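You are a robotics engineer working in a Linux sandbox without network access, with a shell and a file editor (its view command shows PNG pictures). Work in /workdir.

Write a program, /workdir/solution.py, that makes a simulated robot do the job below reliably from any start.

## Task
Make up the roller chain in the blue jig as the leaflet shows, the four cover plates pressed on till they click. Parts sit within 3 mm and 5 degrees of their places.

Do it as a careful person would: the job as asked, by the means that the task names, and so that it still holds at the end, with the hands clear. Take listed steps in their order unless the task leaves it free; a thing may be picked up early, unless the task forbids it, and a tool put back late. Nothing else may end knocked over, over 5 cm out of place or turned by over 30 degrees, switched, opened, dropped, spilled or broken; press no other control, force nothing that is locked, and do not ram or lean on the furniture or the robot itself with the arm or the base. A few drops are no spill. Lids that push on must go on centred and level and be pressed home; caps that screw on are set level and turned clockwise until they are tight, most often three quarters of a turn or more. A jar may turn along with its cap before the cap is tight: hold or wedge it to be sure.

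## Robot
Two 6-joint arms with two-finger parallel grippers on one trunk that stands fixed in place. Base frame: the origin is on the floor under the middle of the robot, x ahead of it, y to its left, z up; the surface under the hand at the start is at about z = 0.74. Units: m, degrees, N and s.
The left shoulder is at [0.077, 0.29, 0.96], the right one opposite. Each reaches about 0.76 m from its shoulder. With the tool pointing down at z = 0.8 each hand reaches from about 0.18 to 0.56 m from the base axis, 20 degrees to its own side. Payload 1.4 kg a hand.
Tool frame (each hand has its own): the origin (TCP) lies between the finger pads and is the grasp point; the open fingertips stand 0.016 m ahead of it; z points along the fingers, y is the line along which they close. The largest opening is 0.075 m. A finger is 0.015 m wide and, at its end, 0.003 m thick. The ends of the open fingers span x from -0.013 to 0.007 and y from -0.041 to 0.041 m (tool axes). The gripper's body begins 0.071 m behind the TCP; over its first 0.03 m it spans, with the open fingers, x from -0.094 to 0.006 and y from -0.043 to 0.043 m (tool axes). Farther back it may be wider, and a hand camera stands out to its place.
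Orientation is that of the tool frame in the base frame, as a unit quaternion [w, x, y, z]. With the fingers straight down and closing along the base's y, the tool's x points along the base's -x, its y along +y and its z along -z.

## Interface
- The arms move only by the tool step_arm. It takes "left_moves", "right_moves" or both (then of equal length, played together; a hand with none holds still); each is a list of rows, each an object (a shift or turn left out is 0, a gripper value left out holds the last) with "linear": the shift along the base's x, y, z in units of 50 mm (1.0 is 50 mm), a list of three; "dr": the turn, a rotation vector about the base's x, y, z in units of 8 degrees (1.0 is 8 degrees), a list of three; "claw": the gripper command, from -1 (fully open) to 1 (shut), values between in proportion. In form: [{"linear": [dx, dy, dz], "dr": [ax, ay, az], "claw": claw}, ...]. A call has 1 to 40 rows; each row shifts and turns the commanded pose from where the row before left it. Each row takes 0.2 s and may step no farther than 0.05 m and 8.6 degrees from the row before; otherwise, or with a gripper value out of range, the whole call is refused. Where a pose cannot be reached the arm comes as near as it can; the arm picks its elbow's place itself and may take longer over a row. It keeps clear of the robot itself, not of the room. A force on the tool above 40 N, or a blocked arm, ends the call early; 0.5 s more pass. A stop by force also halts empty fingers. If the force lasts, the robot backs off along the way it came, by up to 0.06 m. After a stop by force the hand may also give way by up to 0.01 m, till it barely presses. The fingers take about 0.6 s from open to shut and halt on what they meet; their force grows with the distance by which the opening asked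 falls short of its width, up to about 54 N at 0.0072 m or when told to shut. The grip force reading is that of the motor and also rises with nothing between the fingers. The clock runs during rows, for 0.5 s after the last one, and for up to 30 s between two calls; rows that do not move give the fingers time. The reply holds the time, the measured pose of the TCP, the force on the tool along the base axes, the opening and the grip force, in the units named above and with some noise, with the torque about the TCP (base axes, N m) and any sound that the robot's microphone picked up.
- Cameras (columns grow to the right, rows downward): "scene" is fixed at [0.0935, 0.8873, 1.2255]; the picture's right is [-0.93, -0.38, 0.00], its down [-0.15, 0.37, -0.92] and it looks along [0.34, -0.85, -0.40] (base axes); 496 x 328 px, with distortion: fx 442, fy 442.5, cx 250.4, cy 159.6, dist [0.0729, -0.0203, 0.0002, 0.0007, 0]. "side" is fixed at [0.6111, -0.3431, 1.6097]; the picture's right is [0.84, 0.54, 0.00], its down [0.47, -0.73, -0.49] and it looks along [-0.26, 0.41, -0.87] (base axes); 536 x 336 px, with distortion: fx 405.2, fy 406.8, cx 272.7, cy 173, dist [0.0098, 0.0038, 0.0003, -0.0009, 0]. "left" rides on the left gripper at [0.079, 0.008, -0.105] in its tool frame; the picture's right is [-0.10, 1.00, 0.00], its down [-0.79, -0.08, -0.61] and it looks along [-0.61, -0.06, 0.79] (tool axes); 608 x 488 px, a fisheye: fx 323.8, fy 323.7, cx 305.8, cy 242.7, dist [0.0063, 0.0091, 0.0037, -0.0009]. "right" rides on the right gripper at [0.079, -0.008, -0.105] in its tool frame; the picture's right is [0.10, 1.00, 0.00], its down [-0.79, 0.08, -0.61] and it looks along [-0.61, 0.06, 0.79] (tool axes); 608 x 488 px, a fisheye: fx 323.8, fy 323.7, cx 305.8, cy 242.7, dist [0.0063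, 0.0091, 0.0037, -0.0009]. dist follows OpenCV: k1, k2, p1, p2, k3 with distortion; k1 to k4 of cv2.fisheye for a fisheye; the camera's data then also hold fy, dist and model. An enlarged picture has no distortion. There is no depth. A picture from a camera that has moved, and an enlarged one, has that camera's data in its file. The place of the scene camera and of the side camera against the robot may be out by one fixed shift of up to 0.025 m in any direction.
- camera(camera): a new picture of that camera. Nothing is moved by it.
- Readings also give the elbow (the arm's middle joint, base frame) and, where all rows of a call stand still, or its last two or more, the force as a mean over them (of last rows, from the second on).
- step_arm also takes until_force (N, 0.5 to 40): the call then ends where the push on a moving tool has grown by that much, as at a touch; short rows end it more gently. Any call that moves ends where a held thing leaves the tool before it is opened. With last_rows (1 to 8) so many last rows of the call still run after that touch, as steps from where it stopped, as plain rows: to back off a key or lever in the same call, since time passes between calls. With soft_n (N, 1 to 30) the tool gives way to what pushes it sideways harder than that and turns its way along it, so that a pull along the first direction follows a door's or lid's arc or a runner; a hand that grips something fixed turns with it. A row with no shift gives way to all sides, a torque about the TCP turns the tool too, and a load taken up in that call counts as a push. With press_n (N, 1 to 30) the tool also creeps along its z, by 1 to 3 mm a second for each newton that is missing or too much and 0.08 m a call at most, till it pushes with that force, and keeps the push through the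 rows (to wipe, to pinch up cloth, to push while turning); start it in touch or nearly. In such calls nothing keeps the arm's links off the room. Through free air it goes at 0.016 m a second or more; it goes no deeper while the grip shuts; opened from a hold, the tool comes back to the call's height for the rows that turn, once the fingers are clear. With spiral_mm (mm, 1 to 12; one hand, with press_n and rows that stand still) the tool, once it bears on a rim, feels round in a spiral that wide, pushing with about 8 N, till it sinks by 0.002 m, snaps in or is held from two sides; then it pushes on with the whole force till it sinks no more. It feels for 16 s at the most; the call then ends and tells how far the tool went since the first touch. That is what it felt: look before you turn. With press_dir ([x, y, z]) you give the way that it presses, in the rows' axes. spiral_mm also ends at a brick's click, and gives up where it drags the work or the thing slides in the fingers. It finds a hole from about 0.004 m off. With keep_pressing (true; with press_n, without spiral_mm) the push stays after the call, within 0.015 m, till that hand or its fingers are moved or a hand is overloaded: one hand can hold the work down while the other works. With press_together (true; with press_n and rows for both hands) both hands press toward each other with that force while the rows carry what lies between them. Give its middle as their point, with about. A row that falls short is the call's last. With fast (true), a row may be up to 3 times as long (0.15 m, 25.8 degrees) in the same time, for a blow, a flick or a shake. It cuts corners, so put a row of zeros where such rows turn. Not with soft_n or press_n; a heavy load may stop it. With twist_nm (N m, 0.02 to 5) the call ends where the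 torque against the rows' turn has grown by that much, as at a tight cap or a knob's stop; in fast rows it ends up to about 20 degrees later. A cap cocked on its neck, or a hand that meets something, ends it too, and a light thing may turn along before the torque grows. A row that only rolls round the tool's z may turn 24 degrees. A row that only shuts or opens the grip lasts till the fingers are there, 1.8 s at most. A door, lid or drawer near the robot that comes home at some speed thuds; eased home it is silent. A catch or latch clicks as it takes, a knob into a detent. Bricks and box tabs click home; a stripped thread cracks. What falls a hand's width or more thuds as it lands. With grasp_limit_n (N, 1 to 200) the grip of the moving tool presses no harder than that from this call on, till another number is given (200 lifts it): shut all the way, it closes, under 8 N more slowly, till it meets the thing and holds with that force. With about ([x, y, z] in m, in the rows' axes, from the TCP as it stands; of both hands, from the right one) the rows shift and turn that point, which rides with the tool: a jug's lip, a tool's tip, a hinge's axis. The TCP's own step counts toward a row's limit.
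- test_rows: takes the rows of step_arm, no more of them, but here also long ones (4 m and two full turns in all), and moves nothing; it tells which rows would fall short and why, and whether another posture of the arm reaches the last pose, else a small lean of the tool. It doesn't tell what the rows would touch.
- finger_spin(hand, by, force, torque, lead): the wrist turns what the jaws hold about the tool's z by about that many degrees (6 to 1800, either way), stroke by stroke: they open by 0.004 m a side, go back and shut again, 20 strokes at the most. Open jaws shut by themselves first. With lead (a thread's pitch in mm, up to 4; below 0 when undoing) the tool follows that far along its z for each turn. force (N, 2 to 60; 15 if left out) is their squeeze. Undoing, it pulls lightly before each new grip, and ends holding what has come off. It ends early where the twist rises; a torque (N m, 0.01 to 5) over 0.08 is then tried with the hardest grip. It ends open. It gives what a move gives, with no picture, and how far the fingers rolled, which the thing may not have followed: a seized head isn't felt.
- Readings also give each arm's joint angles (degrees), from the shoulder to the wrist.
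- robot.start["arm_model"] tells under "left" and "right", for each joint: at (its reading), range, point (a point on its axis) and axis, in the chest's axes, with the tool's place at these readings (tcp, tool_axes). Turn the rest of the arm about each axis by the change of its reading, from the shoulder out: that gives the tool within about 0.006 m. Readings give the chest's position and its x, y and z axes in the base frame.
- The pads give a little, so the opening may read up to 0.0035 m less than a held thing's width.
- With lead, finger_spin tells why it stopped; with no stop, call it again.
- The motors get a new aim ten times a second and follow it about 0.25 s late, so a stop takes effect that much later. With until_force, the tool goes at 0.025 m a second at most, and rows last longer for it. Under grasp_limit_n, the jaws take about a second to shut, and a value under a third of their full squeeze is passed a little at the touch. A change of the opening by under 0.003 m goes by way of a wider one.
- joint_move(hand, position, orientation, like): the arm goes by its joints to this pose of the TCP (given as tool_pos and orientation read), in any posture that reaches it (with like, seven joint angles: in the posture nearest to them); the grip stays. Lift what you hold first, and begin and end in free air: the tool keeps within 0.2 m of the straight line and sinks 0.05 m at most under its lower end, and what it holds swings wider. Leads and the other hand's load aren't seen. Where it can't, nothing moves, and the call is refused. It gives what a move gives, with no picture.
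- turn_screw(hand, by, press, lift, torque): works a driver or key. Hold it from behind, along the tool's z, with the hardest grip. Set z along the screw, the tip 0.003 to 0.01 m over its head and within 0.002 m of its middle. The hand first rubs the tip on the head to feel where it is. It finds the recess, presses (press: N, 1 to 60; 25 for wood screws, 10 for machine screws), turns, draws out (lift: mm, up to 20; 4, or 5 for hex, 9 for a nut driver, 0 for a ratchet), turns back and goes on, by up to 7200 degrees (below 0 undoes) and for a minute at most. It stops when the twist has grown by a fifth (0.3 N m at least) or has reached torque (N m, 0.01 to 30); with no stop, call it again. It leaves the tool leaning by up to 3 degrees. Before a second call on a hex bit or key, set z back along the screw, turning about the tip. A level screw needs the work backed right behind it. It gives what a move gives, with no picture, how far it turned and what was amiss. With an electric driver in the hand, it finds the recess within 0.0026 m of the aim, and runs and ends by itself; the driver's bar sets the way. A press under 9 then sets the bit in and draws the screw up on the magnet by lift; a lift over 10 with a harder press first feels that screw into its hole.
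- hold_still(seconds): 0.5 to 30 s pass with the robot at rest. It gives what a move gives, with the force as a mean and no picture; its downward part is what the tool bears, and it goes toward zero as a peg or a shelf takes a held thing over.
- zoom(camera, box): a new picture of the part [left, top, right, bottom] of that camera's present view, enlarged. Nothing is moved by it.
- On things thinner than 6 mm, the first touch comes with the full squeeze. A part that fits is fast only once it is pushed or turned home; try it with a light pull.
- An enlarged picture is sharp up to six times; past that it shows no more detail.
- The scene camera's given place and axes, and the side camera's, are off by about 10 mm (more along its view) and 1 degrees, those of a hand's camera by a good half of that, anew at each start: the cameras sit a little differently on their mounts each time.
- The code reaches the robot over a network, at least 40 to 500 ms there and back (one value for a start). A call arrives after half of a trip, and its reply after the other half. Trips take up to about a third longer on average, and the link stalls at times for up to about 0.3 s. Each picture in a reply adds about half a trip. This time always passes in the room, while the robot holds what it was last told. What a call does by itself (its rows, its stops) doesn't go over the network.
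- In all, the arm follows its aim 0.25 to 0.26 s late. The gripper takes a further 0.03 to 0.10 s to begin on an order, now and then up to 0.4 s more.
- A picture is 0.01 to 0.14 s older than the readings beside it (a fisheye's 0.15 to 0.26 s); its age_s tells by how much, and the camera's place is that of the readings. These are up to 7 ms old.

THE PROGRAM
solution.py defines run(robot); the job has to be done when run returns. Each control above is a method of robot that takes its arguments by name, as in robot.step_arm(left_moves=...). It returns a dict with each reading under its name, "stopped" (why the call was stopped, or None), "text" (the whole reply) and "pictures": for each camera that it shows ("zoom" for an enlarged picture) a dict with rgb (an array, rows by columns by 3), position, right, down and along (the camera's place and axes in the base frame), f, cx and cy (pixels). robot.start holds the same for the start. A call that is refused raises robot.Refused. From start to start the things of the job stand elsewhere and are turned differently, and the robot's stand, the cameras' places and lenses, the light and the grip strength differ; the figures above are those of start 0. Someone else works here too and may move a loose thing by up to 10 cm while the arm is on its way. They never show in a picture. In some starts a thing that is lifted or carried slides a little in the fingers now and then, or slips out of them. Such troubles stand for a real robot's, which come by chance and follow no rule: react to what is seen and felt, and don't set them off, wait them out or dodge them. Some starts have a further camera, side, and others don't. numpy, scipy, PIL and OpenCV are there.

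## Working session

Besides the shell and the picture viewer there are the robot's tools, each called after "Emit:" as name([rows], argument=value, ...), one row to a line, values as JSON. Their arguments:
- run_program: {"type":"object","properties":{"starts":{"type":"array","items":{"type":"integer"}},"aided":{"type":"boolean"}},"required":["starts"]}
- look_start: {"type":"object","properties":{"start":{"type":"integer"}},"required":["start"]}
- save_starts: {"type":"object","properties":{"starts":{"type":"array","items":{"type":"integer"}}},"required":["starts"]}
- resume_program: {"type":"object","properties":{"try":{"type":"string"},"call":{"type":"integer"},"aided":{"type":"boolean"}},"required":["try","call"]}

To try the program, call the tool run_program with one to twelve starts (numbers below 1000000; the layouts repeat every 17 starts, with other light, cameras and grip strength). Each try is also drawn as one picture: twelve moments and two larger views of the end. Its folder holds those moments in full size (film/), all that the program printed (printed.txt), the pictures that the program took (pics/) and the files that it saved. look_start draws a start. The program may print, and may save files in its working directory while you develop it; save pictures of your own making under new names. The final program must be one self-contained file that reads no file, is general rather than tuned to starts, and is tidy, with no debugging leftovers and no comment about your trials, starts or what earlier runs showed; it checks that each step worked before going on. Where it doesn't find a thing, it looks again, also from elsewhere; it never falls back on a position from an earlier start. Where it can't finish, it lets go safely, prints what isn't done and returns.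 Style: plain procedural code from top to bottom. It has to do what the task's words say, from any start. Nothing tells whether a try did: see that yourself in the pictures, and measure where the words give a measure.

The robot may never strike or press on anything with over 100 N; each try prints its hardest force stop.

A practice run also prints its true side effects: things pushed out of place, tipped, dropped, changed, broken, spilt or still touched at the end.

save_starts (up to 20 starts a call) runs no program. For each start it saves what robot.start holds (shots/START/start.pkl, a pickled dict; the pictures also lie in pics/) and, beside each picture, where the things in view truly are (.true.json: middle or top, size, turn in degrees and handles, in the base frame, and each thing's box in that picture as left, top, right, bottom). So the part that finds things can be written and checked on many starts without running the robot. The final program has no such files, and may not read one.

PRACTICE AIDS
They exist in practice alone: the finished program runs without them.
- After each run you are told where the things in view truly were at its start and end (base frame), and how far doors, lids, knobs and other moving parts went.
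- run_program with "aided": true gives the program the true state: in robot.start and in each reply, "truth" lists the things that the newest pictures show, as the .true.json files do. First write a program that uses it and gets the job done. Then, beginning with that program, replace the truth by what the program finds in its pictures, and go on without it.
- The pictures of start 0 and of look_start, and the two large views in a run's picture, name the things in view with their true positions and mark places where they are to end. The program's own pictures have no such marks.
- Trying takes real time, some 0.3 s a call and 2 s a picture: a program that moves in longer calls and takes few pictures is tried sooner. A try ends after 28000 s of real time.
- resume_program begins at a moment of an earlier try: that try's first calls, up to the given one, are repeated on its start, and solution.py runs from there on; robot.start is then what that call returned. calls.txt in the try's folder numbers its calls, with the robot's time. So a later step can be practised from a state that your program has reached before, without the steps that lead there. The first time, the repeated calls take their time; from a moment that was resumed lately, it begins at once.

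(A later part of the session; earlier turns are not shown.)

```bash
cd /workdir; cat src/a_*.py src/b_*.py src/c_*.py
```

```text
"""Makes up the roller chain in the blue jig. Lengths are in mm, angles in degrees, poses are 4x4 matrices."""
import cv2
import numpy as np
from numpy.linalg import inv, norm
from scipy.optimize import linear_sum_assignment
from scipy.spatial.transform import Rotation

HANDS = ('left', 'right')
UP = np.array([0., 0., 1.])


# ---------------------------------------------------------------- poses

def rot(turn):
    return cv2.Rodrigues(np.radians(np.array(turn, float)))[0]


def turn_of(R):
    return np.degrees(Rotation.from_matrix(R[:3, :3]).as_rotvec())


def pose(R, p):
    T = np.eye(4)
    T[:3, :3], T[:3, 3] = R, p
    return T


def at(x, y, z, yaw=0):
    return pose(rot([0, 0, yaw]), [x, y, z])


def apply(T, points):
    return np.asarray(points) @ T[:3, :3].T + T[:3, 3]


def unit(v):
    return v / (norm(v, axis=-1, keepdims=True) + 1e-12)


def yaw_of(T):
    return np.degrees(np.arctan2(-T[0, 1], T[1, 1]))


def tilt_of(T):
    return np.degrees(np.arctan2(-T[2, 0], -T[2, 2]))


def nudged(T, step, pivot=None):
    """T shifted by step[:3] and turned by step[3:] about the pivot (its own origin if none is given)."""
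    pivot = T[:3, 3] if pivot is None else pivot
    R = rot(step[3:])
    return pose(R, pivot + step[:3] - R @ pivot) @ T


def gap(A, B):
    """The step that takes pose A to pose B."""
    return np.r_[B[:3, 3] - A[:3, 3], turn_of(B[:3, :3] @ A[:3, :3].T)]


def raised(T, height):
    return at(0, 0, height) @ T


def hand_pose(p, yaw, tilt):
    """Yaw 0 has the camera toward the robot; tilt leans the fingers away from the camera's side."""
    return pose(rot([0, 0, yaw]) @ rot([0, 180 - tilt, 0]), p)


# ---------------------------------------------------------------- the arms

SHOULDER = {'left': np.array([60., 300., 960.]), 'right': np.array([60., -300., 960.])}
UPPER_ARM, FOREARM = 264., 252.3


def arm(hand, T):
    """For a tool pose: the joint angles, a point on each joint's axis, the axes, and the arm's stretch."""
    x, z = T[:3, 0], T[:3, 2]
    wrist = T[:3, 3] - 166.5 * z - 43.4 * x
    out = unit((wrist - SHOULDER[hand]) * [1, 1, 0])
    across = np.array([-out[1], out[0], 0])
    link = unit(z - (z @ across) * across)
    shoulder, knuckle = SHOULDER[hand] + 20 * out, wrist - 74 * link
    span = knuckle - shoulder
    stretch = norm(span)
    bend = np.arccos(np.clip((stretch ** 2 - UPPER_ARM ** 2 - FOREARM ** 2) / (2 * UPPER_ARM * FOREARM), -1, 1))
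    lean = np.arctan2(span @ out, span[2]) - np.arctan2(FOREARM * np.sin(bend), UPPER_ARM + FOREARM * np.cos(bend))
    elbow = shoulder + UPPER_ARM * (np.sin(lean) * out + np.cos(lean) * UP)
    bend += np.radians(13.8)
    normal = np.cross(across, link)
    joints = np.degrees([np.arctan2(out[1], out[0]), lean, bend,
                         np.arctan2(link @ out, link[2]) % (2 * np.pi) - lean - bend,
                         np.arcsin(z @ across), np.arctan2(np.cross(normal, x) @ z, normal @ x)])
    points = np.array([SHOULDER[hand], shoulder, elbow, knuckle, wrist, wrist])
    return joints, points, np.array([UP, across, across, across, -normal, z]), stretch


def tool_reading(reply, hand):
    w, x, y, z = reply[hand + '_orientation']
    return pose(Rotation.from_quat([x, y, z, w]).as_matrix(), 1000 * np.array(reply[hand + '_tool_pos']))


# ---------------------------------------------------------------- shapes
# A thing's frame has its origin under its middle and y along its length; the jig's frame is the world's.
# An edge model has one row for each point on an edge: the point, and the edge's direction there.

PIN, ROLLER, PLATE = 'pin link', 'roller link', 'cover plate'
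HEIGHT = {PIN: 39.5, ROLLER: 28.8, PLATE: 4.}
POCKETS = (-96., -32., 32., 96.)
POCKET_FLOOR, JIG_TOP, REST_TOP = 6.1, 10., 15.
SEAT = {PIN: POCKET_FLOOR, ROLLER: 10., PLATE: 38.9}
LET_GO = {PIN: 0., ROLLER: 13., PLATE: 5.}
LEAFLET_FOOT, LEAFLET_LEAN = 126., .4
TABLE_AREA = (-290, 250, -400, 470)


def loop(xy, z):
    along = unit(np.roll(xy, -1, 0) - np.roll(xy, 1, 0))
    return np.c_[xy, np.full(len(xy), z), along, np.zeros(len(xy))]


def ring(y, z, radius, count=20):
    angles = (np.arange(count) + .5) * 2 * np.pi / count
    return loop(np.c_[radius * np.cos(angles), y + radius * np.sin(angles)], z)


def line(a, b, count):
    a, b = np.array(a, float), np.array(b, float)
    return np.c_[a + (np.arange(count)[:, None] + .5) / count * (b - a), np.tile(unit(b - a), (count, 1))]


def polygon(corners, z, counts):
    return np.vstack([line([*a, z], [*b, z], counts[i % len(counts)])
                      for i, (a, b) in enumerate(zip(corners, corners[1:] + corners[:1]))])


def rectangle(x0, x1, y0, y1, z, counts):
    return polygon([(x0, y0), (x1, y0), (x1, y1), (x0, y1)], z, counts)


def octagon(y, half_x, half_y, cut, z):
    half = [(half_x, half_y - cut), (half_x - cut, half_y), (cut - half_x, half_y), (-half_x, half_y - cut)]
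    return polygon([(s * a, y + s * b) for s in (1, -1) for a, b in half], z, [3, 4, 3, 6])


def figure_eight(z, lobe=12.92, waist=9.12):
    """The outline that all side plates of the chain share."""
    fillet = (16 ** 2 + waist ** 2 - lobe ** 2) / (2 * (lobe - waist))
    joint = np.arctan2(16, waist + fillet)
    u = (np.arange(4) + .5) / 4 * joint
    v = (np.arange(11) + .5) / 11 * (np.pi / 2 + joint) - joint
    quarter = np.r_[np.c_[waist + fillet * (1 - np.cos(u)), fillet * np.sin(u)],
                    np.c_[lobe * np.cos(v), 16 + lobe * np.sin(v)]]
    half = np.r_[quarter, quarter[::-1] * [-1, 1]]
    return loop(np.r_[half, -half], z)


def faces(outline, eye):
    """Which points of an anticlockwise outline have their outer wall turned to the eye."""
    return ((eye[:2] - outline[:, :2]) * np.c_[outline[:, 4], -outline[:, 3]]).sum(1) > 0


def flanks(y, radius, z0, z1, eye, count):
    """The two lines that bound an upright cylinder as seen from the eye."""
    toward, spread = np.arctan2(eye[1] - y, eye[0]), np.arccos(min(1, radius / np.hypot(eye[1] - y, eye[0])))
    feet = [(radius * np.cos(a), y + radius * np.sin(a)) for a in (toward - spread, toward + spread)]
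    return [line([*foot, z0], [*foot, z1], count) for foot in feet]


def cylinders(kind, T=np.eye(4)):
    """A part's bulk as upright cylinders: x, y, radius, bottom, top."""
    def plate(z0, z1):
        return [(s * y, r, z0, z1) for s in (1, -1) for y, r in ((16, 13), (8, 10.2), (3, 9.2))]
    top = HEIGHT[kind]
    rows = plate(0, 4.7 if kind == ROLLER else 3.8)
    if kind == PIN:
        rows += [(y, 5.15, 3, top - .5) for y in (-16, 16)]
    if kind == ROLLER:
        rows += plate(24.1, 28.7) + [(y, 9.5, 4, 25) for y in (-16, 16)]
    y, radius, z0, z1 = np.array(rows, float).T
    middle = apply(T, np.c_[0 * y, y, (z0 + z1) / 2])
    return np.c_[middle[:, :2], radius, middle[:, 2] - (z1 - z0) / 2, middle[:, 2] + (z1 - z0) / 2]


def hidden(points, eye, solids, shrink=.45):
    """Which points have one of the cylinders between them and the eye."""
    start, way = points[:, None], (eye - points)[:, None]
    low, high = [(level - start[..., 2]) / np.maximum(way[..., 2], 1e-6)
                 for level in (solids[:, 3] + shrink, solids[:, 4] - shrink)]
    low = np.maximum(low, 0)
    offset = solids[:, :2] - start[..., :2]
    nearest = np.clip((offset * way[..., :2]).sum(-1) / ((way[..., :2] ** 2).sum(-1) + 1e-9), low, high)
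    return ((low < high) & (norm(offset - nearest[..., None] * way[..., :2], axis=-1) < solids[:, 2] - shrink)).any(1)


def part_edges(kind, eye):
    """The edges that a part shows to an eye (given in the part's frame); rounded edges lie a little inside."""
    near = faces(figure_eight(0), eye)
    edges = [figure_eight(.2)[near], figure_eight(4.7 if kind == ROLLER else 3.73)]
    if kind == ROLLER:
        edges += [figure_eight(28.65), figure_eight(24.1)[near]]
    for y in (-16, 16):
        if kind == PIN:
            edges += flanks(y, 5.15, 6, 36, eye, 12) + [ring(y, 39.5, 3.88, 14), ring(y, 3.8, 5.15, 12)]
        if kind == ROLLER:
            edges += flanks(y, 9.5, 5.5, 23.5, eye, 7) + [ring(y, 28.65, 6.55)]
        if kind == PLATE:
            edges += [ring(y, 3.73, 6.1)]
    return np.vstack(edges)


def jig_outline(eye):
    outline = rectangle(-29.9, 29.9, -179.2, 179.2, JIG_TOP, [16, 70])
    outline[faces(outline, eye), 2] = 0
    return outline


def jig_edges(eye):
    """The jig's outline, its screws, and of each pocket the near rim and the foot of the far wall."""
    edges = [jig_outline(eye), ring(-169.25, 11.1, 4.2, 10), ring(169.25, 11.1, 4.2, 10)]
    for y in POCKETS:
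        rim, floor = octagon(y, 14.1, 30.35, 6.2, JIG_TOP), octagon(y, 13.9, 29.85, 6.05, POCKET_FLOOR)
        edges.append(np.where(faces(rim, eye)[:, None], rim, floor))
    return np.vstack(edges)


def finger_edges(width):
    """The outline of both fingers' ends as the hand's camera sees it, in the tool's frame."""
    outline = np.array([(-47.3, 1.5, -35), (-28.6, .6, -10), (-16.8, 0, 3), (-5.9, 0, 16), (5, 0, 16), (5, 2.2, 16),
                        (7, 2.3, 10), (7.3, 3.6, 3), (7.3, 4.9, -6), (9.1, 8.6, -22), (10.5, 18, -45)]) + [0, width / 2, 0]
    return np.vstack([line(a * side, b * side, count) for side in ([1, 1, 1], [1, -1, 1])
                      for a, b, count in zip(outline, outline[1:], (6, 6, 8, 6, 3, 5, 5, 5, 6, 6))])


def finger_bulk(width):
    """For each finger, points on its edges, in the tool's frame."""
    levels = np.array([(16, -6, 5, 2.5), (10, -11, 7, 3), (3, -17, 7, 4), (-8, -27, 7.5, 5.5), (-22, -38, 9, 9), (-40, -55, 10, 17),
                       (-56, -94, 11, 23)])
    finger = np.array([(x, width / 2 + y, z) for z, back, front, thick in levels
                       for x in np.linspace(back, front, 5) for y in (0, thick)])
    return finger, finger * [1, -1, 1]


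# ---------------------------------------------------------------- pictures

def given_camera_pose(picture):
    return pose(np.array([picture['right'], picture['down'], picture['along']]).T, 1000 * picture['position'])


def pixels(picture, points):
    """Where points, given in the camera's axes, appear in a fisheye picture or an enlarged one."""
    x, y, z = np.moveaxis(points, -1, 0)
    if picture.get('model') == 'fisheye':
        r = np.hypot(x, y) + 1e-9
        angle = np.arctan2(r, z)
        scale = angle * np.polyval([*picture['dist'][::-1], 1], angle * angle) / r
    else:
        scale = 1 / np.maximum(z, 1e-3)
    return np.stack([picture['f'] * x * scale + picture['cx'],
                     picture.get('fy', picture['f']) * y * scale + picture['cy']], -1)


def sample(image, uv):
    """The image's values at these pixel places; zero outside it."""
    flat = uv.reshape(-1, 2).astype(np.float32)
    padded = np.resize(flat, (len(flat) // 512 + 1, 512, 2))
    values = cv2.remap(image, padded, None, cv2.INTER_LINEAR)
    return values.reshape(-1, *image.shape[2:])[:len(flat)].reshape(*uv.shape[:-1], *image.shape[2:])


def prepared(picture, camera):
    """The picture with its camera's pose in the world and the images that the searches work on."""
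    smooth = cv2.GaussianBlur(picture['rgb'].astype(np.float32), (0, 0), .7)
    white = np.percentile(smooth[::4, ::4].reshape(-1, 3), 80, axis=0)
    red, green, blue = np.moveaxis(smooth / white, -1, 0)
    brass = 200 * np.clip(((green - blue) / (red + .03) - .27) / .16, 0, 1).astype(np.float32)
    return dict(picture, pose=camera, smooth=smooth, white=white, brass=brass, clear=np.ones(brass.shape, np.uint8))


def mask_gripper(picture, mount, width):
    """Strikes what the fingers and the gripper's body cover, and the picture's rim, from its clear part."""
    body = np.array([(x, y, -56) for x in (-94, -40, 11) for y in np.linspace(-62, 62, 9)] + [(0, -62, -100), (0, 62, -100)])
    for bulk in (*finger_bulk(width), body):
        in_camera = apply(inv(mount), bulk)
        hull = cv2.convexHull(pixels(picture, in_camera[in_camera[:, 2] > 10]).round().astype(np.int32))
        cv2.fillConvexPoly(picture['clear'], hull, 0)
    picture['clear'] = cv2.erode(picture['clear'], np.ones((5, 5), np.uint8), borderValue=0)


def project(picture, T, edges):
    """Pixel places of the edges of a thing at pose T, and the normals of the edges in the picture."""
    C = inv(picture['pose']) @ T
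    points = apply(C, edges[..., :3])
    uv = pixels(picture, points)
    along = unit(pixels(picture, points + .1 * edges[..., 3:] @ C[:3, :3].T) - uv)
    return uv, along[..., ::-1] * [-1, 1]


def eye_in(picture, T):
    return apply(inv(T), picture['pose'][:3, 3])


def visible(picture, T, edges, solids):
    points = apply(T, edges[:, :3])
    in_camera = apply(inv(picture['pose']), points)
    seen = (sample(picture['clear'], pixels(picture, in_camera)) > 0) & (in_camera[:, 2] > 10)
    if len(solids):
        seen[seen] = ~hidden(points[seen], picture['pose'][:3, 3], solids)
    return edges[seen]


def edge_peaks(image, uv, normals, reach):
    """The steps in the image along each normal: how far off they lie, and their strength from 0 to 1."""
    steps = np.arange(-reach - 2, reach + 3)
    lines = uv[:, None] + steps[:, None] * normals[:, None]
    along = (normals[:, ::-1] * [1, -1])[:, None]
    values = np.mean([sample(image, lines + k * along) for k in (-1.2, 0, 1.2)], 0).reshape(len(uv), len(steps), -1)
    slope = norm(values[:, 2:] - values[:, :-2], axis=-1) / 2
    before, here, after = slope[:, :-2], slope[:, 1:-1], slope[:, 2:]
    peak = (here >= before) & (here > after)
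    offsets = steps[2:-2] + np.where(peak, .5 * (before - after) / np.minimum(before - 2 * here + after, -1e-9), 0)
    contrast = here / (norm(values[:, 2:-2], axis=-1) + 50)
    return offsets, peak * contrast ** 2 / (contrast ** 2 + .03 ** 2)


def fit(picture, T, edges_at, spread, widths, pivot=None, image='smooth', step=np.zeros(6)):
    """Moves a thing from pose T till its edges lie on the picture's.

    edges_at(pose) gives the visible edges; spread is the covariance of the step (see nudged) that is expected, and
    widths are the distances in pixels over which edges attract in each round. Gives the pose, the step to it, that
    step's covariance and the share of the edges that were found."""
    prior, start = inv(spread), T
    pivot = T[:3, 3] if pivot is None else pivot
    for width in widths:
        T = nudged(start, step, pivot)
        edges = edges_at(T)
        if len(edges) < 20:
            return dict(pose=start, step=np.zeros(6), spread=spread, score=0., count=0)
        uv, normals = project(picture, T, edges)
        offsets, strength = edge_peaks(picture[image], uv, normals, int(3 * width) + 2)
        slopes = np.stack([((project(picture, nudged(start, step + d, pivot), edges)[0] - uv) * normals).sum(1) / .01
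                           for d in .01 * np.eye(6)], 1)
        change = np.zeros(6)
        for _ in range(5):
            match = strength * np.exp(-.5 * ((offsets - (slopes @ change)[:, None]) / width) ** 2)
            total = match.sum(1)
            weighted = slopes.T * (total / (total + .15) / (2 * width) ** 2)
            information = weighted @ slopes + prior
            change = np.linalg.solve(information, weighted @ ((match * offsets).sum(1) / (total + 1e-9)) - prior @ step)
        step = step + change
    return dict(pose=nudged(start, step, pivot), step=step, spread=inv(information), score=match.max(1).mean(),
                count=len(edges))


def sigmas(*values):
    return np.diag(np.square(values, dtype=float))


def fit_part(picture, kind, T, spread, widths, solids=np.zeros((0, 5)), image='smooth'):
    def edges_at(P):
        return visible(picture, P, part_edges(kind, eye_in(picture, P)), np.vstack([solids, cylinders(kind, P)]))
    return fit(picture, T, edges_at, spread, widths, apply(T, [0, 0, HEIGHT[kind] / 2]), image)
```

```bash
cd /workdir; cat src/d_*.py src/e_*.py
```

```text
# ---------------------------------------------------------------- where the hands truly are
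# The readings are some degrees off. Each hand keeps an estimate of its errors (six joint offsets, four sags under
# the arm's weight, the place of its base against the jig, the seat of its tool), which each sight of the jig improves.

ERROR_SIZES = np.r_[[2.] * 6, [1.] * 4, 20, 20, 8, .5, .5, 4, [1.5] * 3, [.6] * 3]
UNEXPLAINED = sigmas(1., 1., 1., .25, .25, .25)
TABLE_IN_BASE = 740.


def new_hand(name, start):
    reading, picture = tool_reading(start, name), start['pictures'][name]
    mount = inv(reading) @ given_camera_pose(picture)
    return dict(name=name, reading=reading, width=1000 * start[name + '_gripper_width'],
                given_mount=mount, mount=mount, lens=picture, origin=at(0, 0, -TABLE_IN_BASE),
                slack=np.zeros(6), found_jig=False, errors=np.zeros(len(ERROR_SIZES)), spread=sigmas(*ERROR_SIZES))


def true_tool(hand, reading, errors=None):
    """The tool's pose in the world when the arm gives this reading."""
    errors = hand['errors'] if errors is None else errors
    _, points, axes, _ = arm(hand['name'], reading)
    centres = np.array([points[1:3].mean(0), points[2:4].mean(0), points[4], apply(reading, [-30, 0, -80])])
    angles = errors[:6].copy()
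    for i, usual in zip((1, 2, 3, 4), (1000, 500, 150, 70)):
        lever = [1.5, 1., .8, .8][i - 1:] @ (centres[i - 1:] - points[i])
        angles[i] += errors[5 + i] * (lever[0] * axes[i, 1] - lever[1] * axes[i, 0]) / usual
    T = reading @ nudged(np.eye(4), errors[16:])
    for i in reversed(range(6)):
        T = nudged(T, np.r_[0, 0, 0, angles[i] * axes[i]], points[i])
    return nudged(hand['origin'] @ T, errors[10:16], np.zeros(3))


def reading_for(hand, T, rounds=4):
    """The reading at which the tool is truly at T."""
    reading = inv(hand['origin']) @ T
    for _ in range(rounds):
        reading = reading @ inv(true_tool(hand, reading)) @ T
    return reading


def hand_picture(hand, raw):
    """A picture of the hand's camera, placed in the world."""
    reading = given_camera_pose(raw) @ inv(hand['given_mount'])
    picture = prepared(dict(raw, reading=reading), true_tool(hand, reading) @ hand['mount'])
    mask_gripper(picture, hand['mount'], hand['width'])
    return picture


def fit_mount(hand, raw):
    """Finds the fingers in a picture, and so the camera's true place on the hand."""
    picture, edges = prepared(raw, hand['given_mount']), finger_edges(hand['width'])
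    picture['dark'] = np.minimum(picture['smooth'], 130)
    tries = [fit(picture, np.eye(4), lambda T: edges, sigmas(5, 5, 5, .5, .5, .5), (5, 3, 2, 1.5, 1, 1), image='dark',
                 step=np.r_[hand['given_mount'][:3, :2] @ [across, down], 0, 0, 0])
             for across in (-5, 0, 5) for down in (-5, 0, 5)]
    best = max(tries, key=lambda result: result['score'])
    if best['score'] > .5:
        hand['mount'] = inv(best['pose']) @ hand['given_mount']
    return best


def blueness(picture):
    red, green, blue = np.moveaxis(picture['smooth'], -1, 0)
    return 200 * np.clip(((blue - red) / (blue + red + 20) - .12) / .2, 0, 1) * (blue > 1.1 * green)


def place_jig_roughly(hand, picture):
    """Sets the hand's world on the blue bar that the picture shows; False if it shows none."""
    x, y = np.meshgrid(np.arange(-900, 900, 3.), np.arange(-900, 900, 3.))
    in_camera = apply(inv(picture['pose']), np.stack([x, y, 0 * x + 7], -1))
    blue = (sample(blueness(picture), pixels(picture, in_camera)) > 100) & (in_camera[..., 2] > 10)
    count, labels = cv2.connectedComponents(cv2.morphologyEx(blue.astype(np.uint8), cv2.MORPH_CLOSE, np.ones((5, 5))))
    for label in range(1, count):
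        middle, size, angle = cv2.minAreaRect(np.c_[x[labels == label], y[labels == label]].astype(np.float32))
        if 300 < max(size) < 440 and 40 < min(size) < 100:
            yaw = (angle + (90 if size[0] > size[1] else 0) + 90) % 180 - 90
            hand['origin'] = inv(at(*middle, 0, yaw)) @ hand['origin']
            return True
    return False


def bulk_of(things):
    return np.vstack([np.zeros((0, 5))] + [cylinders(thing['kind'], thing['pose']) for thing in things])


def sight_jig(hand, picture, things):
    """Fits the jig, with the parts that lie in it, and improves the hand's errors by it.

    Gives the jig's pose as this picture shows it (the picture's own pose is improved too), or None."""
    def camera(errors):
        return true_tool(hand, picture['reading'], errors) @ hand['mount']

    def outline_at(T):
        return visible(picture, T, jig_outline(eye_in(picture, T)), solids)

    def edges_at(T):
        edges = [jig_edges(eye_in(picture, T))]
        for thing in (thing for thing in things if thing['placed']):
            own = part_edges(thing['kind'], eye_in(picture, T @ thing['pose']))
            own = np.c_[apply(thing['pose'], own[:, :3]), own[:, 3:] @ thing['pose'][:3, :3].T]
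            edges.append(own[own[:, 2] > JIG_TOP])
        return visible(dict(picture, pose=inv(T) @ picture['pose']), np.eye(4), np.vstack(edges), solids)

    solids, picture['blue'] = bulk_of(things), blueness(picture)
    for _ in range(3):
        picture['pose'] = camera(hand['errors'])
        pivot = apply(picture['pose'], [0, 0, 130])
        lever = at(*pivot)
        slopes = np.stack([gap(lever, camera(hand['errors'] + d) @ inv(picture['pose']) @ lever) / .01
                           for d in .01 * np.eye(len(ERROR_SIZES))], 1)
        expected = slopes @ hand['spread'] @ slopes.T + UNEXPLAINED
        rough = fit(picture, np.eye(4), outline_at, expected, (12, 8, 5, 3), pivot, 'blue')
        fine = max((fit(picture, np.eye(4), edges_at, expected, (4, 3, 2, 1.5, 1, 1), pivot, step=step)
                    for step in (rough['step'], np.zeros(6))), key=lambda result: result['score'])
        if fine['score'] < .4 or fine['count'] < 80:
            return None
        gain = hand['spread'] @ slopes.T @ inv(expected)
        hand['errors'] = hand['errors'] - gain @ fine['step']
        if norm(fine['step'] * [1, 1, 1, 4, 4, 4]) < 8:
            break
    hand['spread'] = hand['spread'] + gain @ (fine['spread'] - expected) @ gain.T
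    in_camera = inv(picture['pose']) @ fine['pose']
    picture['pose'] = camera(hand['errors'])
    return picture['pose'] @ in_camera


# ---------------------------------------------------------------- finding parts

def edge_field(picture, image, blur):
    """For each pixel, its edge strength times the cosine and sine of twice the edge's direction."""
    gx, gy = [np.atleast_3d(cv2.Sobel(picture[image], cv2.CV_32F, *order, scale=1 / 8)) for order in ((1, 0), (0, 1))]
    floor = (.035 * (norm(picture['smooth'], axis=-1) + 50)) ** 2
    field = np.stack([(gx * gx - gy * gy).sum(-1), 2 * (gx * gy).sum(-1)], -1)
    field *= (picture['clear'] / ((gx * gx + gy * gy).sum(-1) + floor))[..., None]
    return cv2.GaussianBlur(field.astype(np.float32), (0, 0), blur)


def lobe_edges(kind):
    """What one end of a part shows, whichever way the part is turned, to an eye on the side of +x."""
    top = HEIGHT[kind]
    foot = ring(0, 1.5, 13, 14)
    foot = foot[foot[:, 0] > -5]
    if kind == PIN:
        return np.vstack([foot, ring(0, top - .5, 4.5, 6), *flanks(0, 5, 8, top - 2, np.array([1e3, 0]), 5)])
    if kind == ROLLER:
        return np.vstack([foot[foot[:, 0] > 3], ring(0, top, 13, 12), ring(0, top, 6, 8)])
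    return np.vstack([ring(0, top / 2, 13, 12), ring(0, top, 5.5, 10)])


def plausible(picture, kind, T):
    """Whether a loose part could stand there, clear of the jig and the leaflet, and has its kind's colour."""
    x, y = abs(T[:2, 3])
    if (x < 35 and y < 185) or (T[0, 3] > LEAFLET_FOOT - 8 and y < 200) or norm(eye_in(picture, T)) > 490:
        return False
    face = figure_eight(HEIGHT[kind] if kind != PIN else 3.5)[:, :3] * [.75, .9, 1]
    face = visible(picture, T, face, cylinders(kind, T))
    if not len(face):
        return False
    uv = pixels(picture, apply(inv(picture['pose']) @ T, face))
    if kind == PLATE:
        return sample(picture['brass'], uv).mean() > 150 and norm(eye_in(picture, T)) < 400
    red, green, blue = np.median(sample(picture['smooth'], uv), 0) / picture['white']
    return blue > .65 * red and (green > .3 if kind == PIN else green < .7)


def candidates(picture, kind, z, area, cell, most):
    """The likeliest poses of upright parts of a kind at height z in an area (x0, x1, y0, y1): two ends a pitch apart."""
    x, y = np.meshgrid(np.arange(area[0], area[1], cell), np.arange(area[2], area[3], cell))
    places, eye = np.stack([x, y, 0 * x + z], -1), picture['pose'][:3, 3]
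    in_camera = apply(inv(picture['pose']), places + [0, 0, HEIGHT[kind] / 2])
    seen = (sample(picture['clear'], pixels(picture, in_camera)) > 0) & (in_camera[..., 2] > 10)
    if not seen.any():
        return []
    blur = max(.6, .5 * cell * picture['f'] / np.median(norm(in_camera[seen], axis=1)))
    field = edge_field(picture, 'brass' if kind == PLATE else 'smooth', blur)
    toward = unit((eye - places[seen]) * [1, 1, 0])
    axes = np.stack([toward, np.cross(UP, toward), 0 * toward + UP], 1)
    model, ends = lobe_edges(kind), np.zeros(x.shape, np.float32)
    for edge in model:
        uv, n = project(picture, np.eye(4), np.c_[places[seen] + edge[:3] @ axes, edge[3:] @ axes])
        ends[seen] += (sample(field, uv) * np.c_[n[:, 0] ** 2 - n[:, 1] ** 2, 2 * n[:, 0] * n[:, 1]]).sum(1) / len(model)
    peaks = np.argwhere((ends == cv2.dilate(ends, np.ones((5, 5), np.uint8))) & (ends > .15))[:, ::-1]
    yaws = np.arange(0, 360, 3.)
    reach = 32 / cell * np.c_[-np.sin(np.radians(yaws)), np.cos(np.radians(yaws))]
    found = []
    for peak in peaks:
        other = sample(ends, peak + reach)
        i = other.argmax()
        middle = np.array([area[0], area[2]]) + cell * (peak + reach[i] / 2)
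        found.append((min(ends[peak[1], peak[0]], 1.5 * other[i]) + other[i], at(*middle, z, yaws[i])))
    best = []
    for score, T in sorted(found, key=lambda item: -item[0]):
        if score > .3 and len(best) < most and all(norm(gap(T, B)[:3]) > 6 for B in best) and plausible(picture, kind, T):
            best.append(T)
    return best


def find_parts(picture):
    """The loose upright parts that a whole picture shows, the clearest first."""
    found = []
    for kind, z in ((PIN, 0), (ROLLER, 0), (PLATE, REST_TOP), (PLATE, 0)):
        for T in candidates(picture, kind, z, TABLE_AREA, 2., 8):
            result = fit_part(picture, kind, T, sigmas(3, 3, 2, .5, .5, 8), (2, 1.5, 1, 1, .8, .8))
            if result['score'] > .52 and result['count'] > 60 and plausible(picture, kind, result['pose']):
                found.append(dict(kind=kind, pose=result['pose'], placed=False, score=result['score'],
                                  distance=norm(eye_in(picture, T))))
    parts = []
    for part in sorted(found, key=lambda part: -part['score']):
        if not any(overlap(picture, part, other) for other in parts):
            parts.append(part)
    return parts


def overlap(picture, one, other):
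    """Whether two parts fill nearly the same place, or lie on nearly the same line of sight."""
    a, b = [apply(part['pose'], [0, 0, HEIGHT[part['kind']] / 2]) - picture['pose'][:3, 3] for part in (one, other)]
    return norm(a - b) < 26 or norm(np.cross(a, unit(b))) < 14


def update_map(picture, things):
    """Brings the list of things up to date with a whole picture."""
    found = find_parts(picture)
    for thing in [thing for thing in things if not thing['placed']]:
        same = [part for part in found if part['kind'] == thing['kind'] and apart(part, thing) < 22]
        others = bulk_of([other for other in things if other is not thing])
        if same:
            found = [part for part in found if part is not same[0]]
            if same[0]['distance'] < max(thing['distance'] + 40, 320):
                thing.update(same[0], pose=same_way(same[0]['pose'], thing['pose']))
        elif norm(eye_in(picture, thing['pose'])) < 350:
            result = fit_part(picture, thing['kind'], thing['pose'], sigmas(4, 4, 2, .5, .5, 4), (4, 3, 2, 1.5, 1, 1), others)
            if result['score'] > .52 and result['count'] > 60:
                thing.update(pose=result['pose'], score=result['score'], distance=norm(eye_in(picture, thing['pose'])))
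            elif result['score'] < .4 and result['count'] > 90:
                forget(things, thing)
    things += [part for part in found if all(apart(part, thing) > 26 for thing in things)]


def same_way(T, other):
    """Of a part's pose and that pose turned end for end, the one nearer to the other."""
    return T if T[:3, 1] @ other[:3, 1] > 0 else T @ at(0, 0, 0, 180)


def apart(one, other):
    return norm(one['pose'][:2, 3] - other['pose'][:2, 3])


def forget(things, thing):
    things[:] = [other for other in things if other is not thing]
```

```bash
cd /workdir; cat src/f_*.py src/g_*.py
```

```text
# ---------------------------------------------------------------- choosing grips
# A grip is the tool's pose in the part's frame. Parts go into the jig gripped by their two ends. One that can't be
# taken so, or not by a hand that reaches its place, is first set down somewhere handier.

OPEN = 75.
PAD = np.array([(-10, -22), (-10, 10), (-6, 16), (5, 16), (7, 10), (8, -22)])
GRIP_LEVELS = {PIN: (22., 31.), ROLLER: (18., 26.4), PLATE: (-3., 2.)}
GRIP_WIDTHS = {PIN: (42.3, 10.3), ROLLER: (58., 26.), PLATE: (58., 26.)}
JOINT_RANGES = np.array([(-170, 170), (-88, 118), (2, 175), (-88, 88), (-88, 88), (-118, 118)])
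FULL_STRETCH = 513.
DETOUR = 40.


def pad_pose(tilt, tips, contact):
    """The tool with its lowest point at the height `tips`, and the pads centred on the origin at the height `contact`."""
    T = hand_pose([0, 0, 0], 0, tilt)
    pad = apply(T, np.c_[PAD[:, 0], 0 * PAD[:, 0], PAD[:, 1]])
    pad[:, 2] -= (lowest := pad[:, 2].min())
    level = contact - tips
    ends = [a[0] + (b[0] - a[0]) * (level - a[2]) / (b[2] - a[2])
            for a, b in zip(pad, np.roll(pad, -1, 0)) if (a[2] > level) != (b[2] > level)]
    return at(-np.mean(ends), 0, tips - lowest) @ T


def end_grips(kind, on_table, tilts=range(5, 50, 5)):
    """Grips that close on a part's two ends; a plate that lies on the table is taken with the very tips."""
    levels = (0., 2.5) if kind == PLATE and on_table else GRIP_LEVELS[kind]
    return [dict(tool=at(0, 0, 0, flip) @ pad_pose(tilt, *levels), width=GRIP_WIDTHS[kind][0], tilt=tilt, flip=flip)
            for tilt in tilts for flip in (0, 180)]


def all_grips(kind, on_table):
    """The end grips, grips across one end, and for far parts steeply leaning ones that hold it higher up."""
    grips = end_grips(kind, on_table)
    if kind == PLATE:
        return grips
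    for tilt in (5, 15, 25, 35, 45, 52, 57, 61):
        tips, contact = np.array(GRIP_LEVELS[kind]) + (max(0, tilt - 50) * np.array([.6, .4]) if kind == PIN else 0)
        pad = pad_pose(tilt, tips, contact)
        if tilt > 50:
            grips += [dict(tool=at(0, 0, 0, flip) @ pad, width=GRIP_WIDTHS[kind][0], tilt=tilt) for flip in (0, 180)]
        grips += [dict(tool=at(0, end, 0, yaw + skew) @ pad, width=GRIP_WIDTHS[kind][1], tilt=tilt)
                  for end in (-16, 16) for yaw in (-90, 90) for skew in (-25, 0, 25)]
    return grips


def opening_for(grip):
    return min(OPEN, grip['width'] + 22)


def hand_bulk(opening):
    """Points on the fingers, the gripper's body, the camera and the wrist, in the tool's frame."""
    body = [(x, y, z) for x in (-94, -60, -25, 11) for y in (-50, -25, 0, 25, 50) for z in (-62, -100)]
    camera = [(x, y, z) for x, z in ((50, -90), (68, -114), (90, -96), (107, -119)) for y in (-22, 0, 22)]
    wrist = [(-43 + x, y, z) for x, y in ((-42, 0), (42, 0), (0, -42), (0, 42)) for z in (-140, -200)]
    return np.vstack([*finger_bulk(opening), body, camera, wrist])


def leaflet_span(things):
    """How far the leaflet may reach to either side: it ends before any part that stands in line with it."""
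    beside = np.array([thing['pose'][1, 3] for thing in things if thing['pose'][0, 3] > LEAFLET_FOOT - 20])
    return max([-310, *(beside[beside < 0] + 55)]), min([310, *(beside[beside > 0] - 55)])


def clearance(points, solids, span):
    """The least room that points coming down from above have to parts and the leaflet."""
    x, y, z = points.T
    rooms = [np.maximum(LEAFLET_FOOT + LEAFLET_LEAN * z - x, np.maximum(span[0] - y, y - span[1]))]
    if len(solids):
        beside = norm(points[:, None, :2] - solids[:, :2], axis=-1) - solids[:, 2]
        rooms.append(np.maximum(beside, z[:, None] - solids[:, 4]))
    return min(room.min() for room in rooms)


def strain(hand, T, grip, solids, span):
    """How awkward it is to work with this grip on a part at T; infinite where it can't be done."""
    tool = T @ grip['tool']
    if arm(hand['name'], inv(hand['origin']) @ tool)[3] > FULL_STRETCH + 45:
        return np.inf
    joints, _, _, stretch = arm(hand['name'], reading_for(hand, tool, 1))
    play = np.minimum(joints - JOINT_RANGES[:, 0], JOINT_RANGES[:, 1] - joints).min()
    if stretch > FULL_STRETCH or play < 6:
        return np.inf
    points = apply(tool, hand_bulk(opening_for(grip)))
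    x, y, z = points[points[:, 2] < 60].T
    over_jig = (abs(x) < 35) & (abs(y) < 185)
    behind_fingers = np.hypot(x - tool[0, 3], y - tool[1, 3]) > 70
    room = min(clearance(points, solids[norm(solids[:, :2] - T[:2, 3], axis=1) < 210], span),
               (z - 16 * over_jig + 3)[behind_fingers].min(initial=99))
    if room < 1:
        return np.inf
    return (max(0, stretch - 478) / 8) ** 2 + (max(0, 25 - play) / 6) ** 2 + (max(0, 11 - room) / 2) ** 2


def pick_costs(hands, thing, grips, things):
    """For each hand and each grip, the cost of taking or leaving a part where it is."""
    solids, span = bulk_of([other for other in things if other is not thing]), leaflet_span(things + [thing])
    return np.array([[strain(hand, thing['pose'], grip, solids, span) + ((grip['tilt'] - 12) / 16) ** 2
                      for grip in grips] for hand in hands])


def place_costs(hands, kind, y, things):
    """For each hand and each end grip, the cost of putting a part into the jig; it goes in either way round."""
    solids, span = bulk_of([thing for thing in things if not thing['placed']]), leaflet_span(things)
    T = at(0, y, SEAT[kind] + LET_GO[kind])
    return np.repeat([[strain(hand, T, grip, solids, span) for grip in end_grips(kind, False)[::2]] for hand in hands], 2, 1)


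def on_table(thing):
    return thing['pose'][2, 3] < REST_TOP / 2


def direct_plan(hands, thing, placing, things):
    """The cheapest way to take a part straight to a place with these costs: cost, hand, grip."""
    grips = end_grips(thing['kind'], on_table(thing))
    costs = pick_costs(hands, thing, grips, things) + placing
    i, j = np.unravel_index(costs.argmin(), costs.shape)
    return costs[i, j], hands[i], grips[j]


def detour_plan(hands, thing, placing, things):
    """The cheapest way to move a part to a free spot from which it can go straight on: cost, hand, grip, spot."""
    others = [other for other in things if other is not thing]
    solids, span, grips = bulk_of(others), leaflet_span(things), all_grips(thing['kind'], on_table(thing))
    spots = np.array([(x, y) for x in range(-150, 91, 15) for y in range(-150, 331, 20) if abs(x) > 70 or y > 230])
    room = (norm(spots[:, None] - solids[:, :2], axis=-1) - solids[:, 2]).min(1)
    chosen = []
    for spot in spots[np.argsort(-room)][:(room > 40).sum()]:
        if len(chosen) < 14 and all(norm(spot - other) > 55 for other in chosen):
            chosen.append(spot)
    costs, best = pick_costs(hands, thing, grips, things), (np.inf, None, None, None)
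    takes = [(i, j) for i in range(len(hands)) for j in np.argsort(costs[i])[:5] if costs[i, j] < np.inf]
    for T in (at(*spot, 0, yaw) for spot in chosen for yaw in range(-60, 61, 20)):
        leave, i, j, spot = min(((costs[i, j] + strain(hands[i], P, grips[j], solids, span), i, j, P)
                                 for i, j in takes for P in (T, T @ at(0, 0, 0, 180))),
                                key=lambda option: option[0], default=(np.inf, 0, 0, T))
        leave += norm(spot[:2, 3] - thing['pose'][:2, 3]) / 200
        if leave < best[0]:
            cost = leave + direct_plan(hands, dict(thing, pose=spot), placing, others)[0]
            if cost < best[0]:
                best = cost, hands[i], grips[j], spot
    return best


def next_move(hands, kind, places, later, things):
    """Shares the loose parts of a kind among the places; gives the part, place, hand, grip and any spot on the way."""
    parts = [thing for thing in things if thing['kind'] == kind and not thing['placed']]
    placing = [place_costs(hands, kind, y, things) for y in places + later]
    picking = [pick_costs(hands, part, end_grips(kind, on_table(part)), things) for part in parts]
    costs = np.array([[min((pick + place).min(), DETOUR) for place in placing] for pick in picking]).reshape(-1, len(placing))
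    costs[:, :len(places)] -= 1000
    pairs = [(i, j) for i, j in zip(*linear_sum_assignment(costs)) if j < len(places)]
    for i, j in sorted(pairs, key=lambda pair: costs[pair]):
        cost, hand, grip = direct_plan(hands, parts[i], placing[j], things)
        if cost > DETOUR and (detour := detour_plan(hands, parts[i], placing[j], things))[0] < cost:
            return parts[i], places[j], *detour[1:]
        if cost < np.inf:
            return parts[i], places[j], hand, grip, None
    return None


# ---------------------------------------------------------------- moving and looking

STILL = np.zeros(6)
SLACK = np.array([.15, .4, .28, .24, .2, .12])
TRAVEL_HEIGHT = 100.
SURVEY = (((350, 130, 980), -10, 22), ((480, 280, 940), 0, 25), ((380, 300, 940), 0, 5))


def tool(hand):
    return true_tool(hand, hand['reading'])


def send(robot, hand, steps, opening=None, **options):
    """Plays steps, given in the base's axes, on one hand."""
    claw = {} if opening is None else {'claw': 1 - 2 * opening / OPEN}
    rows = [{'linear': (step[:3] / 50).tolist(), 'dr': (step[3:] / 8).tolist(), **claw} for step in steps]
    for first in range(0, len(rows), 40):
        reply = robot.step_arm(**{hand['name'] + '_moves': rows[first:first + 40]}, **options)
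        hand.update(reading=tool_reading(reply, hand['name']), width=1000 * reply[hand['name'] + '_gripper_width'])
        if reply['stopped']:
            break
    return reply


def within_reach(hand, reading):
    """A reading drawn in toward the shoulder as far as the arm needs."""
    for _ in range(4):
        excess = max(0, arm(hand['name'], reading)[3] - FULL_STRETCH)
        reading = at(*excess * unit((SHOULDER[hand['name']] - reading[:3, 3]) * [1, 1, 0])) @ reading
    return reading


def move(robot, hand, poses, opening=None, pace=35., touch=False, **options):
    """Leads the tool through poses in the world, with a short rest at each.

    A joint starts to turn only once its command is ahead of it by its slack, so the last pose is overshot by that much.
    What a move that is to touch something falls short is remembered, and taken back by the next move."""
    name, here, steps = hand['name'], hand['reading'], []
    goals = [here] + [within_reach(hand, reading_for(hand, T)) for T in poses]
    joints, points, axes, _ = arm(name, goals[-1])
    slack = SLACK * np.clip((joints - arm(name, goals[-2])[0]) / .25, -1, 1)
    for i in reversed(range(6)):
        goals[-1] = nudged(goals[-1], np.r_[0, 0, 0, (slack[i] - hand['slack'][i]) * axes[i]], points[i])
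    for start, goal in zip(goals, goals[1:]):
        whole = gap(start, goal)
        count = int(max(norm(whole[:3]) / pace, norm(whole[3:]) / 7)) + 1
        path = [within_reach(hand, nudged(start, whole * k / count)) for k in range(1, count)] + [goal]
        steps += [gap(a, b) for a, b in zip([start] + path, path)] + [STILL]
    reply = send(robot, hand, steps, opening, **options)
    short = joints - arm(name, hand['reading'])[0]
    hand['slack'] = slack + short if touch else np.clip(slack + short / 2, -2 * SLACK, 2 * SLACK)
    if reply['stopped']:
        hand['slack'] = np.zeros(6)
    return reply


def miss(step):
    """How much a step matters to a part: its height less than the rest."""
    return norm(step * [1, 1, .45, .4, .4, .5])


def steer(robot, hand, T, tolerance=.8, tries=6):
    """The joints stick and sag: corrects the move till the tool has come to T."""
    for _ in range(tries):
        if miss(gap(tool(hand), T)) < tolerance:
            return True
        if move(robot, hand, [T], pace=15.)['stopped']:
            break
    return miss(gap(tool(hand), T)) < tolerance


def travel(robot, hand, T, opening=None):
    """Goes up, across above all the parts and in front of the leaflet, and down to T."""
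    here = tool(hand)
    up, over = [raised(P, max(0, TRAVEL_HEIGHT - P[2, 3])) for P in (here, T)]
    out, back = [at(min(0, 70 - P[0, 3]) * (hand['found_jig'] and abs(up[1, 3] - over[1, 3]) > 25), 0, 0) @ P for P in (up, over)]
    middle = hand_pose((out[:3, 3] + back[:3, 3]) / 2, (yaw_of(up) + yaw_of(over)) / 2, (tilt_of(up) + tilt_of(over)) / 2)
    path = [up, out] + [middle] * int(abs(yaw_of(up) - yaw_of(over)) > 90) + [back, over, T]
    return move(robot, hand, [P for before, P in zip([here] + path, path) if miss(gap(before, P)) > 1e-3] or [T], opening)


def mirrored(hand, place, yaw, tilt):
    """The world's pose for one that is given for the left hand in the base's frame."""
    side = 1 if hand['name'] == 'left' else -1
    return true_tool(hand, hand_pose(np.array(place) * [1, side, 1], yaw * side, tilt))


def park(robot, hand):
    T = mirrored(hand, (270, 400, 940), 0, 0)
    if norm(gap(tool(hand), T)[:3]) > 30:
        travel(robot, hand, T)


def whole_picture(robot, hand):
    return hand_picture(hand, robot.camera(camera=hand['name'])['pictures'][hand['name']])


def close_picture(robot, hand, point, half=135):
    """An enlarged picture round a point of the world."""
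    uv = pixels(hand['lens'], apply(inv(tool(hand) @ hand['mount']), point))
    u, v = np.clip(uv, half, np.array(hand['lens']['rgb'].shape[1::-1]) - half).tolist()
    reply = robot.zoom(camera=hand['name'], box=[u - half, v - half, u + half, v + half])
    return hand_picture(hand, reply['pictures']['zoom'])


def look(robot, hand, things):
    """Looks round from where the hand is, and brings the hand's errors and the list of things up to date."""
    picture = whole_picture(robot, hand)
    if not hand['found_jig'] and place_jig_roughly(hand, picture):
        hand['found_jig'] = True
    if hand['found_jig']:
        sight_jig(hand, picture, things)
        update_map(picture, things)


def survey(robot, hands, things):
    for hand, other in zip(hands, hands[::-1]):
        park(robot, other)
        for view in SURVEY:
            travel(robot, hand, mirrored(hand, *view), OPEN)
            look(robot, hand, things)
```

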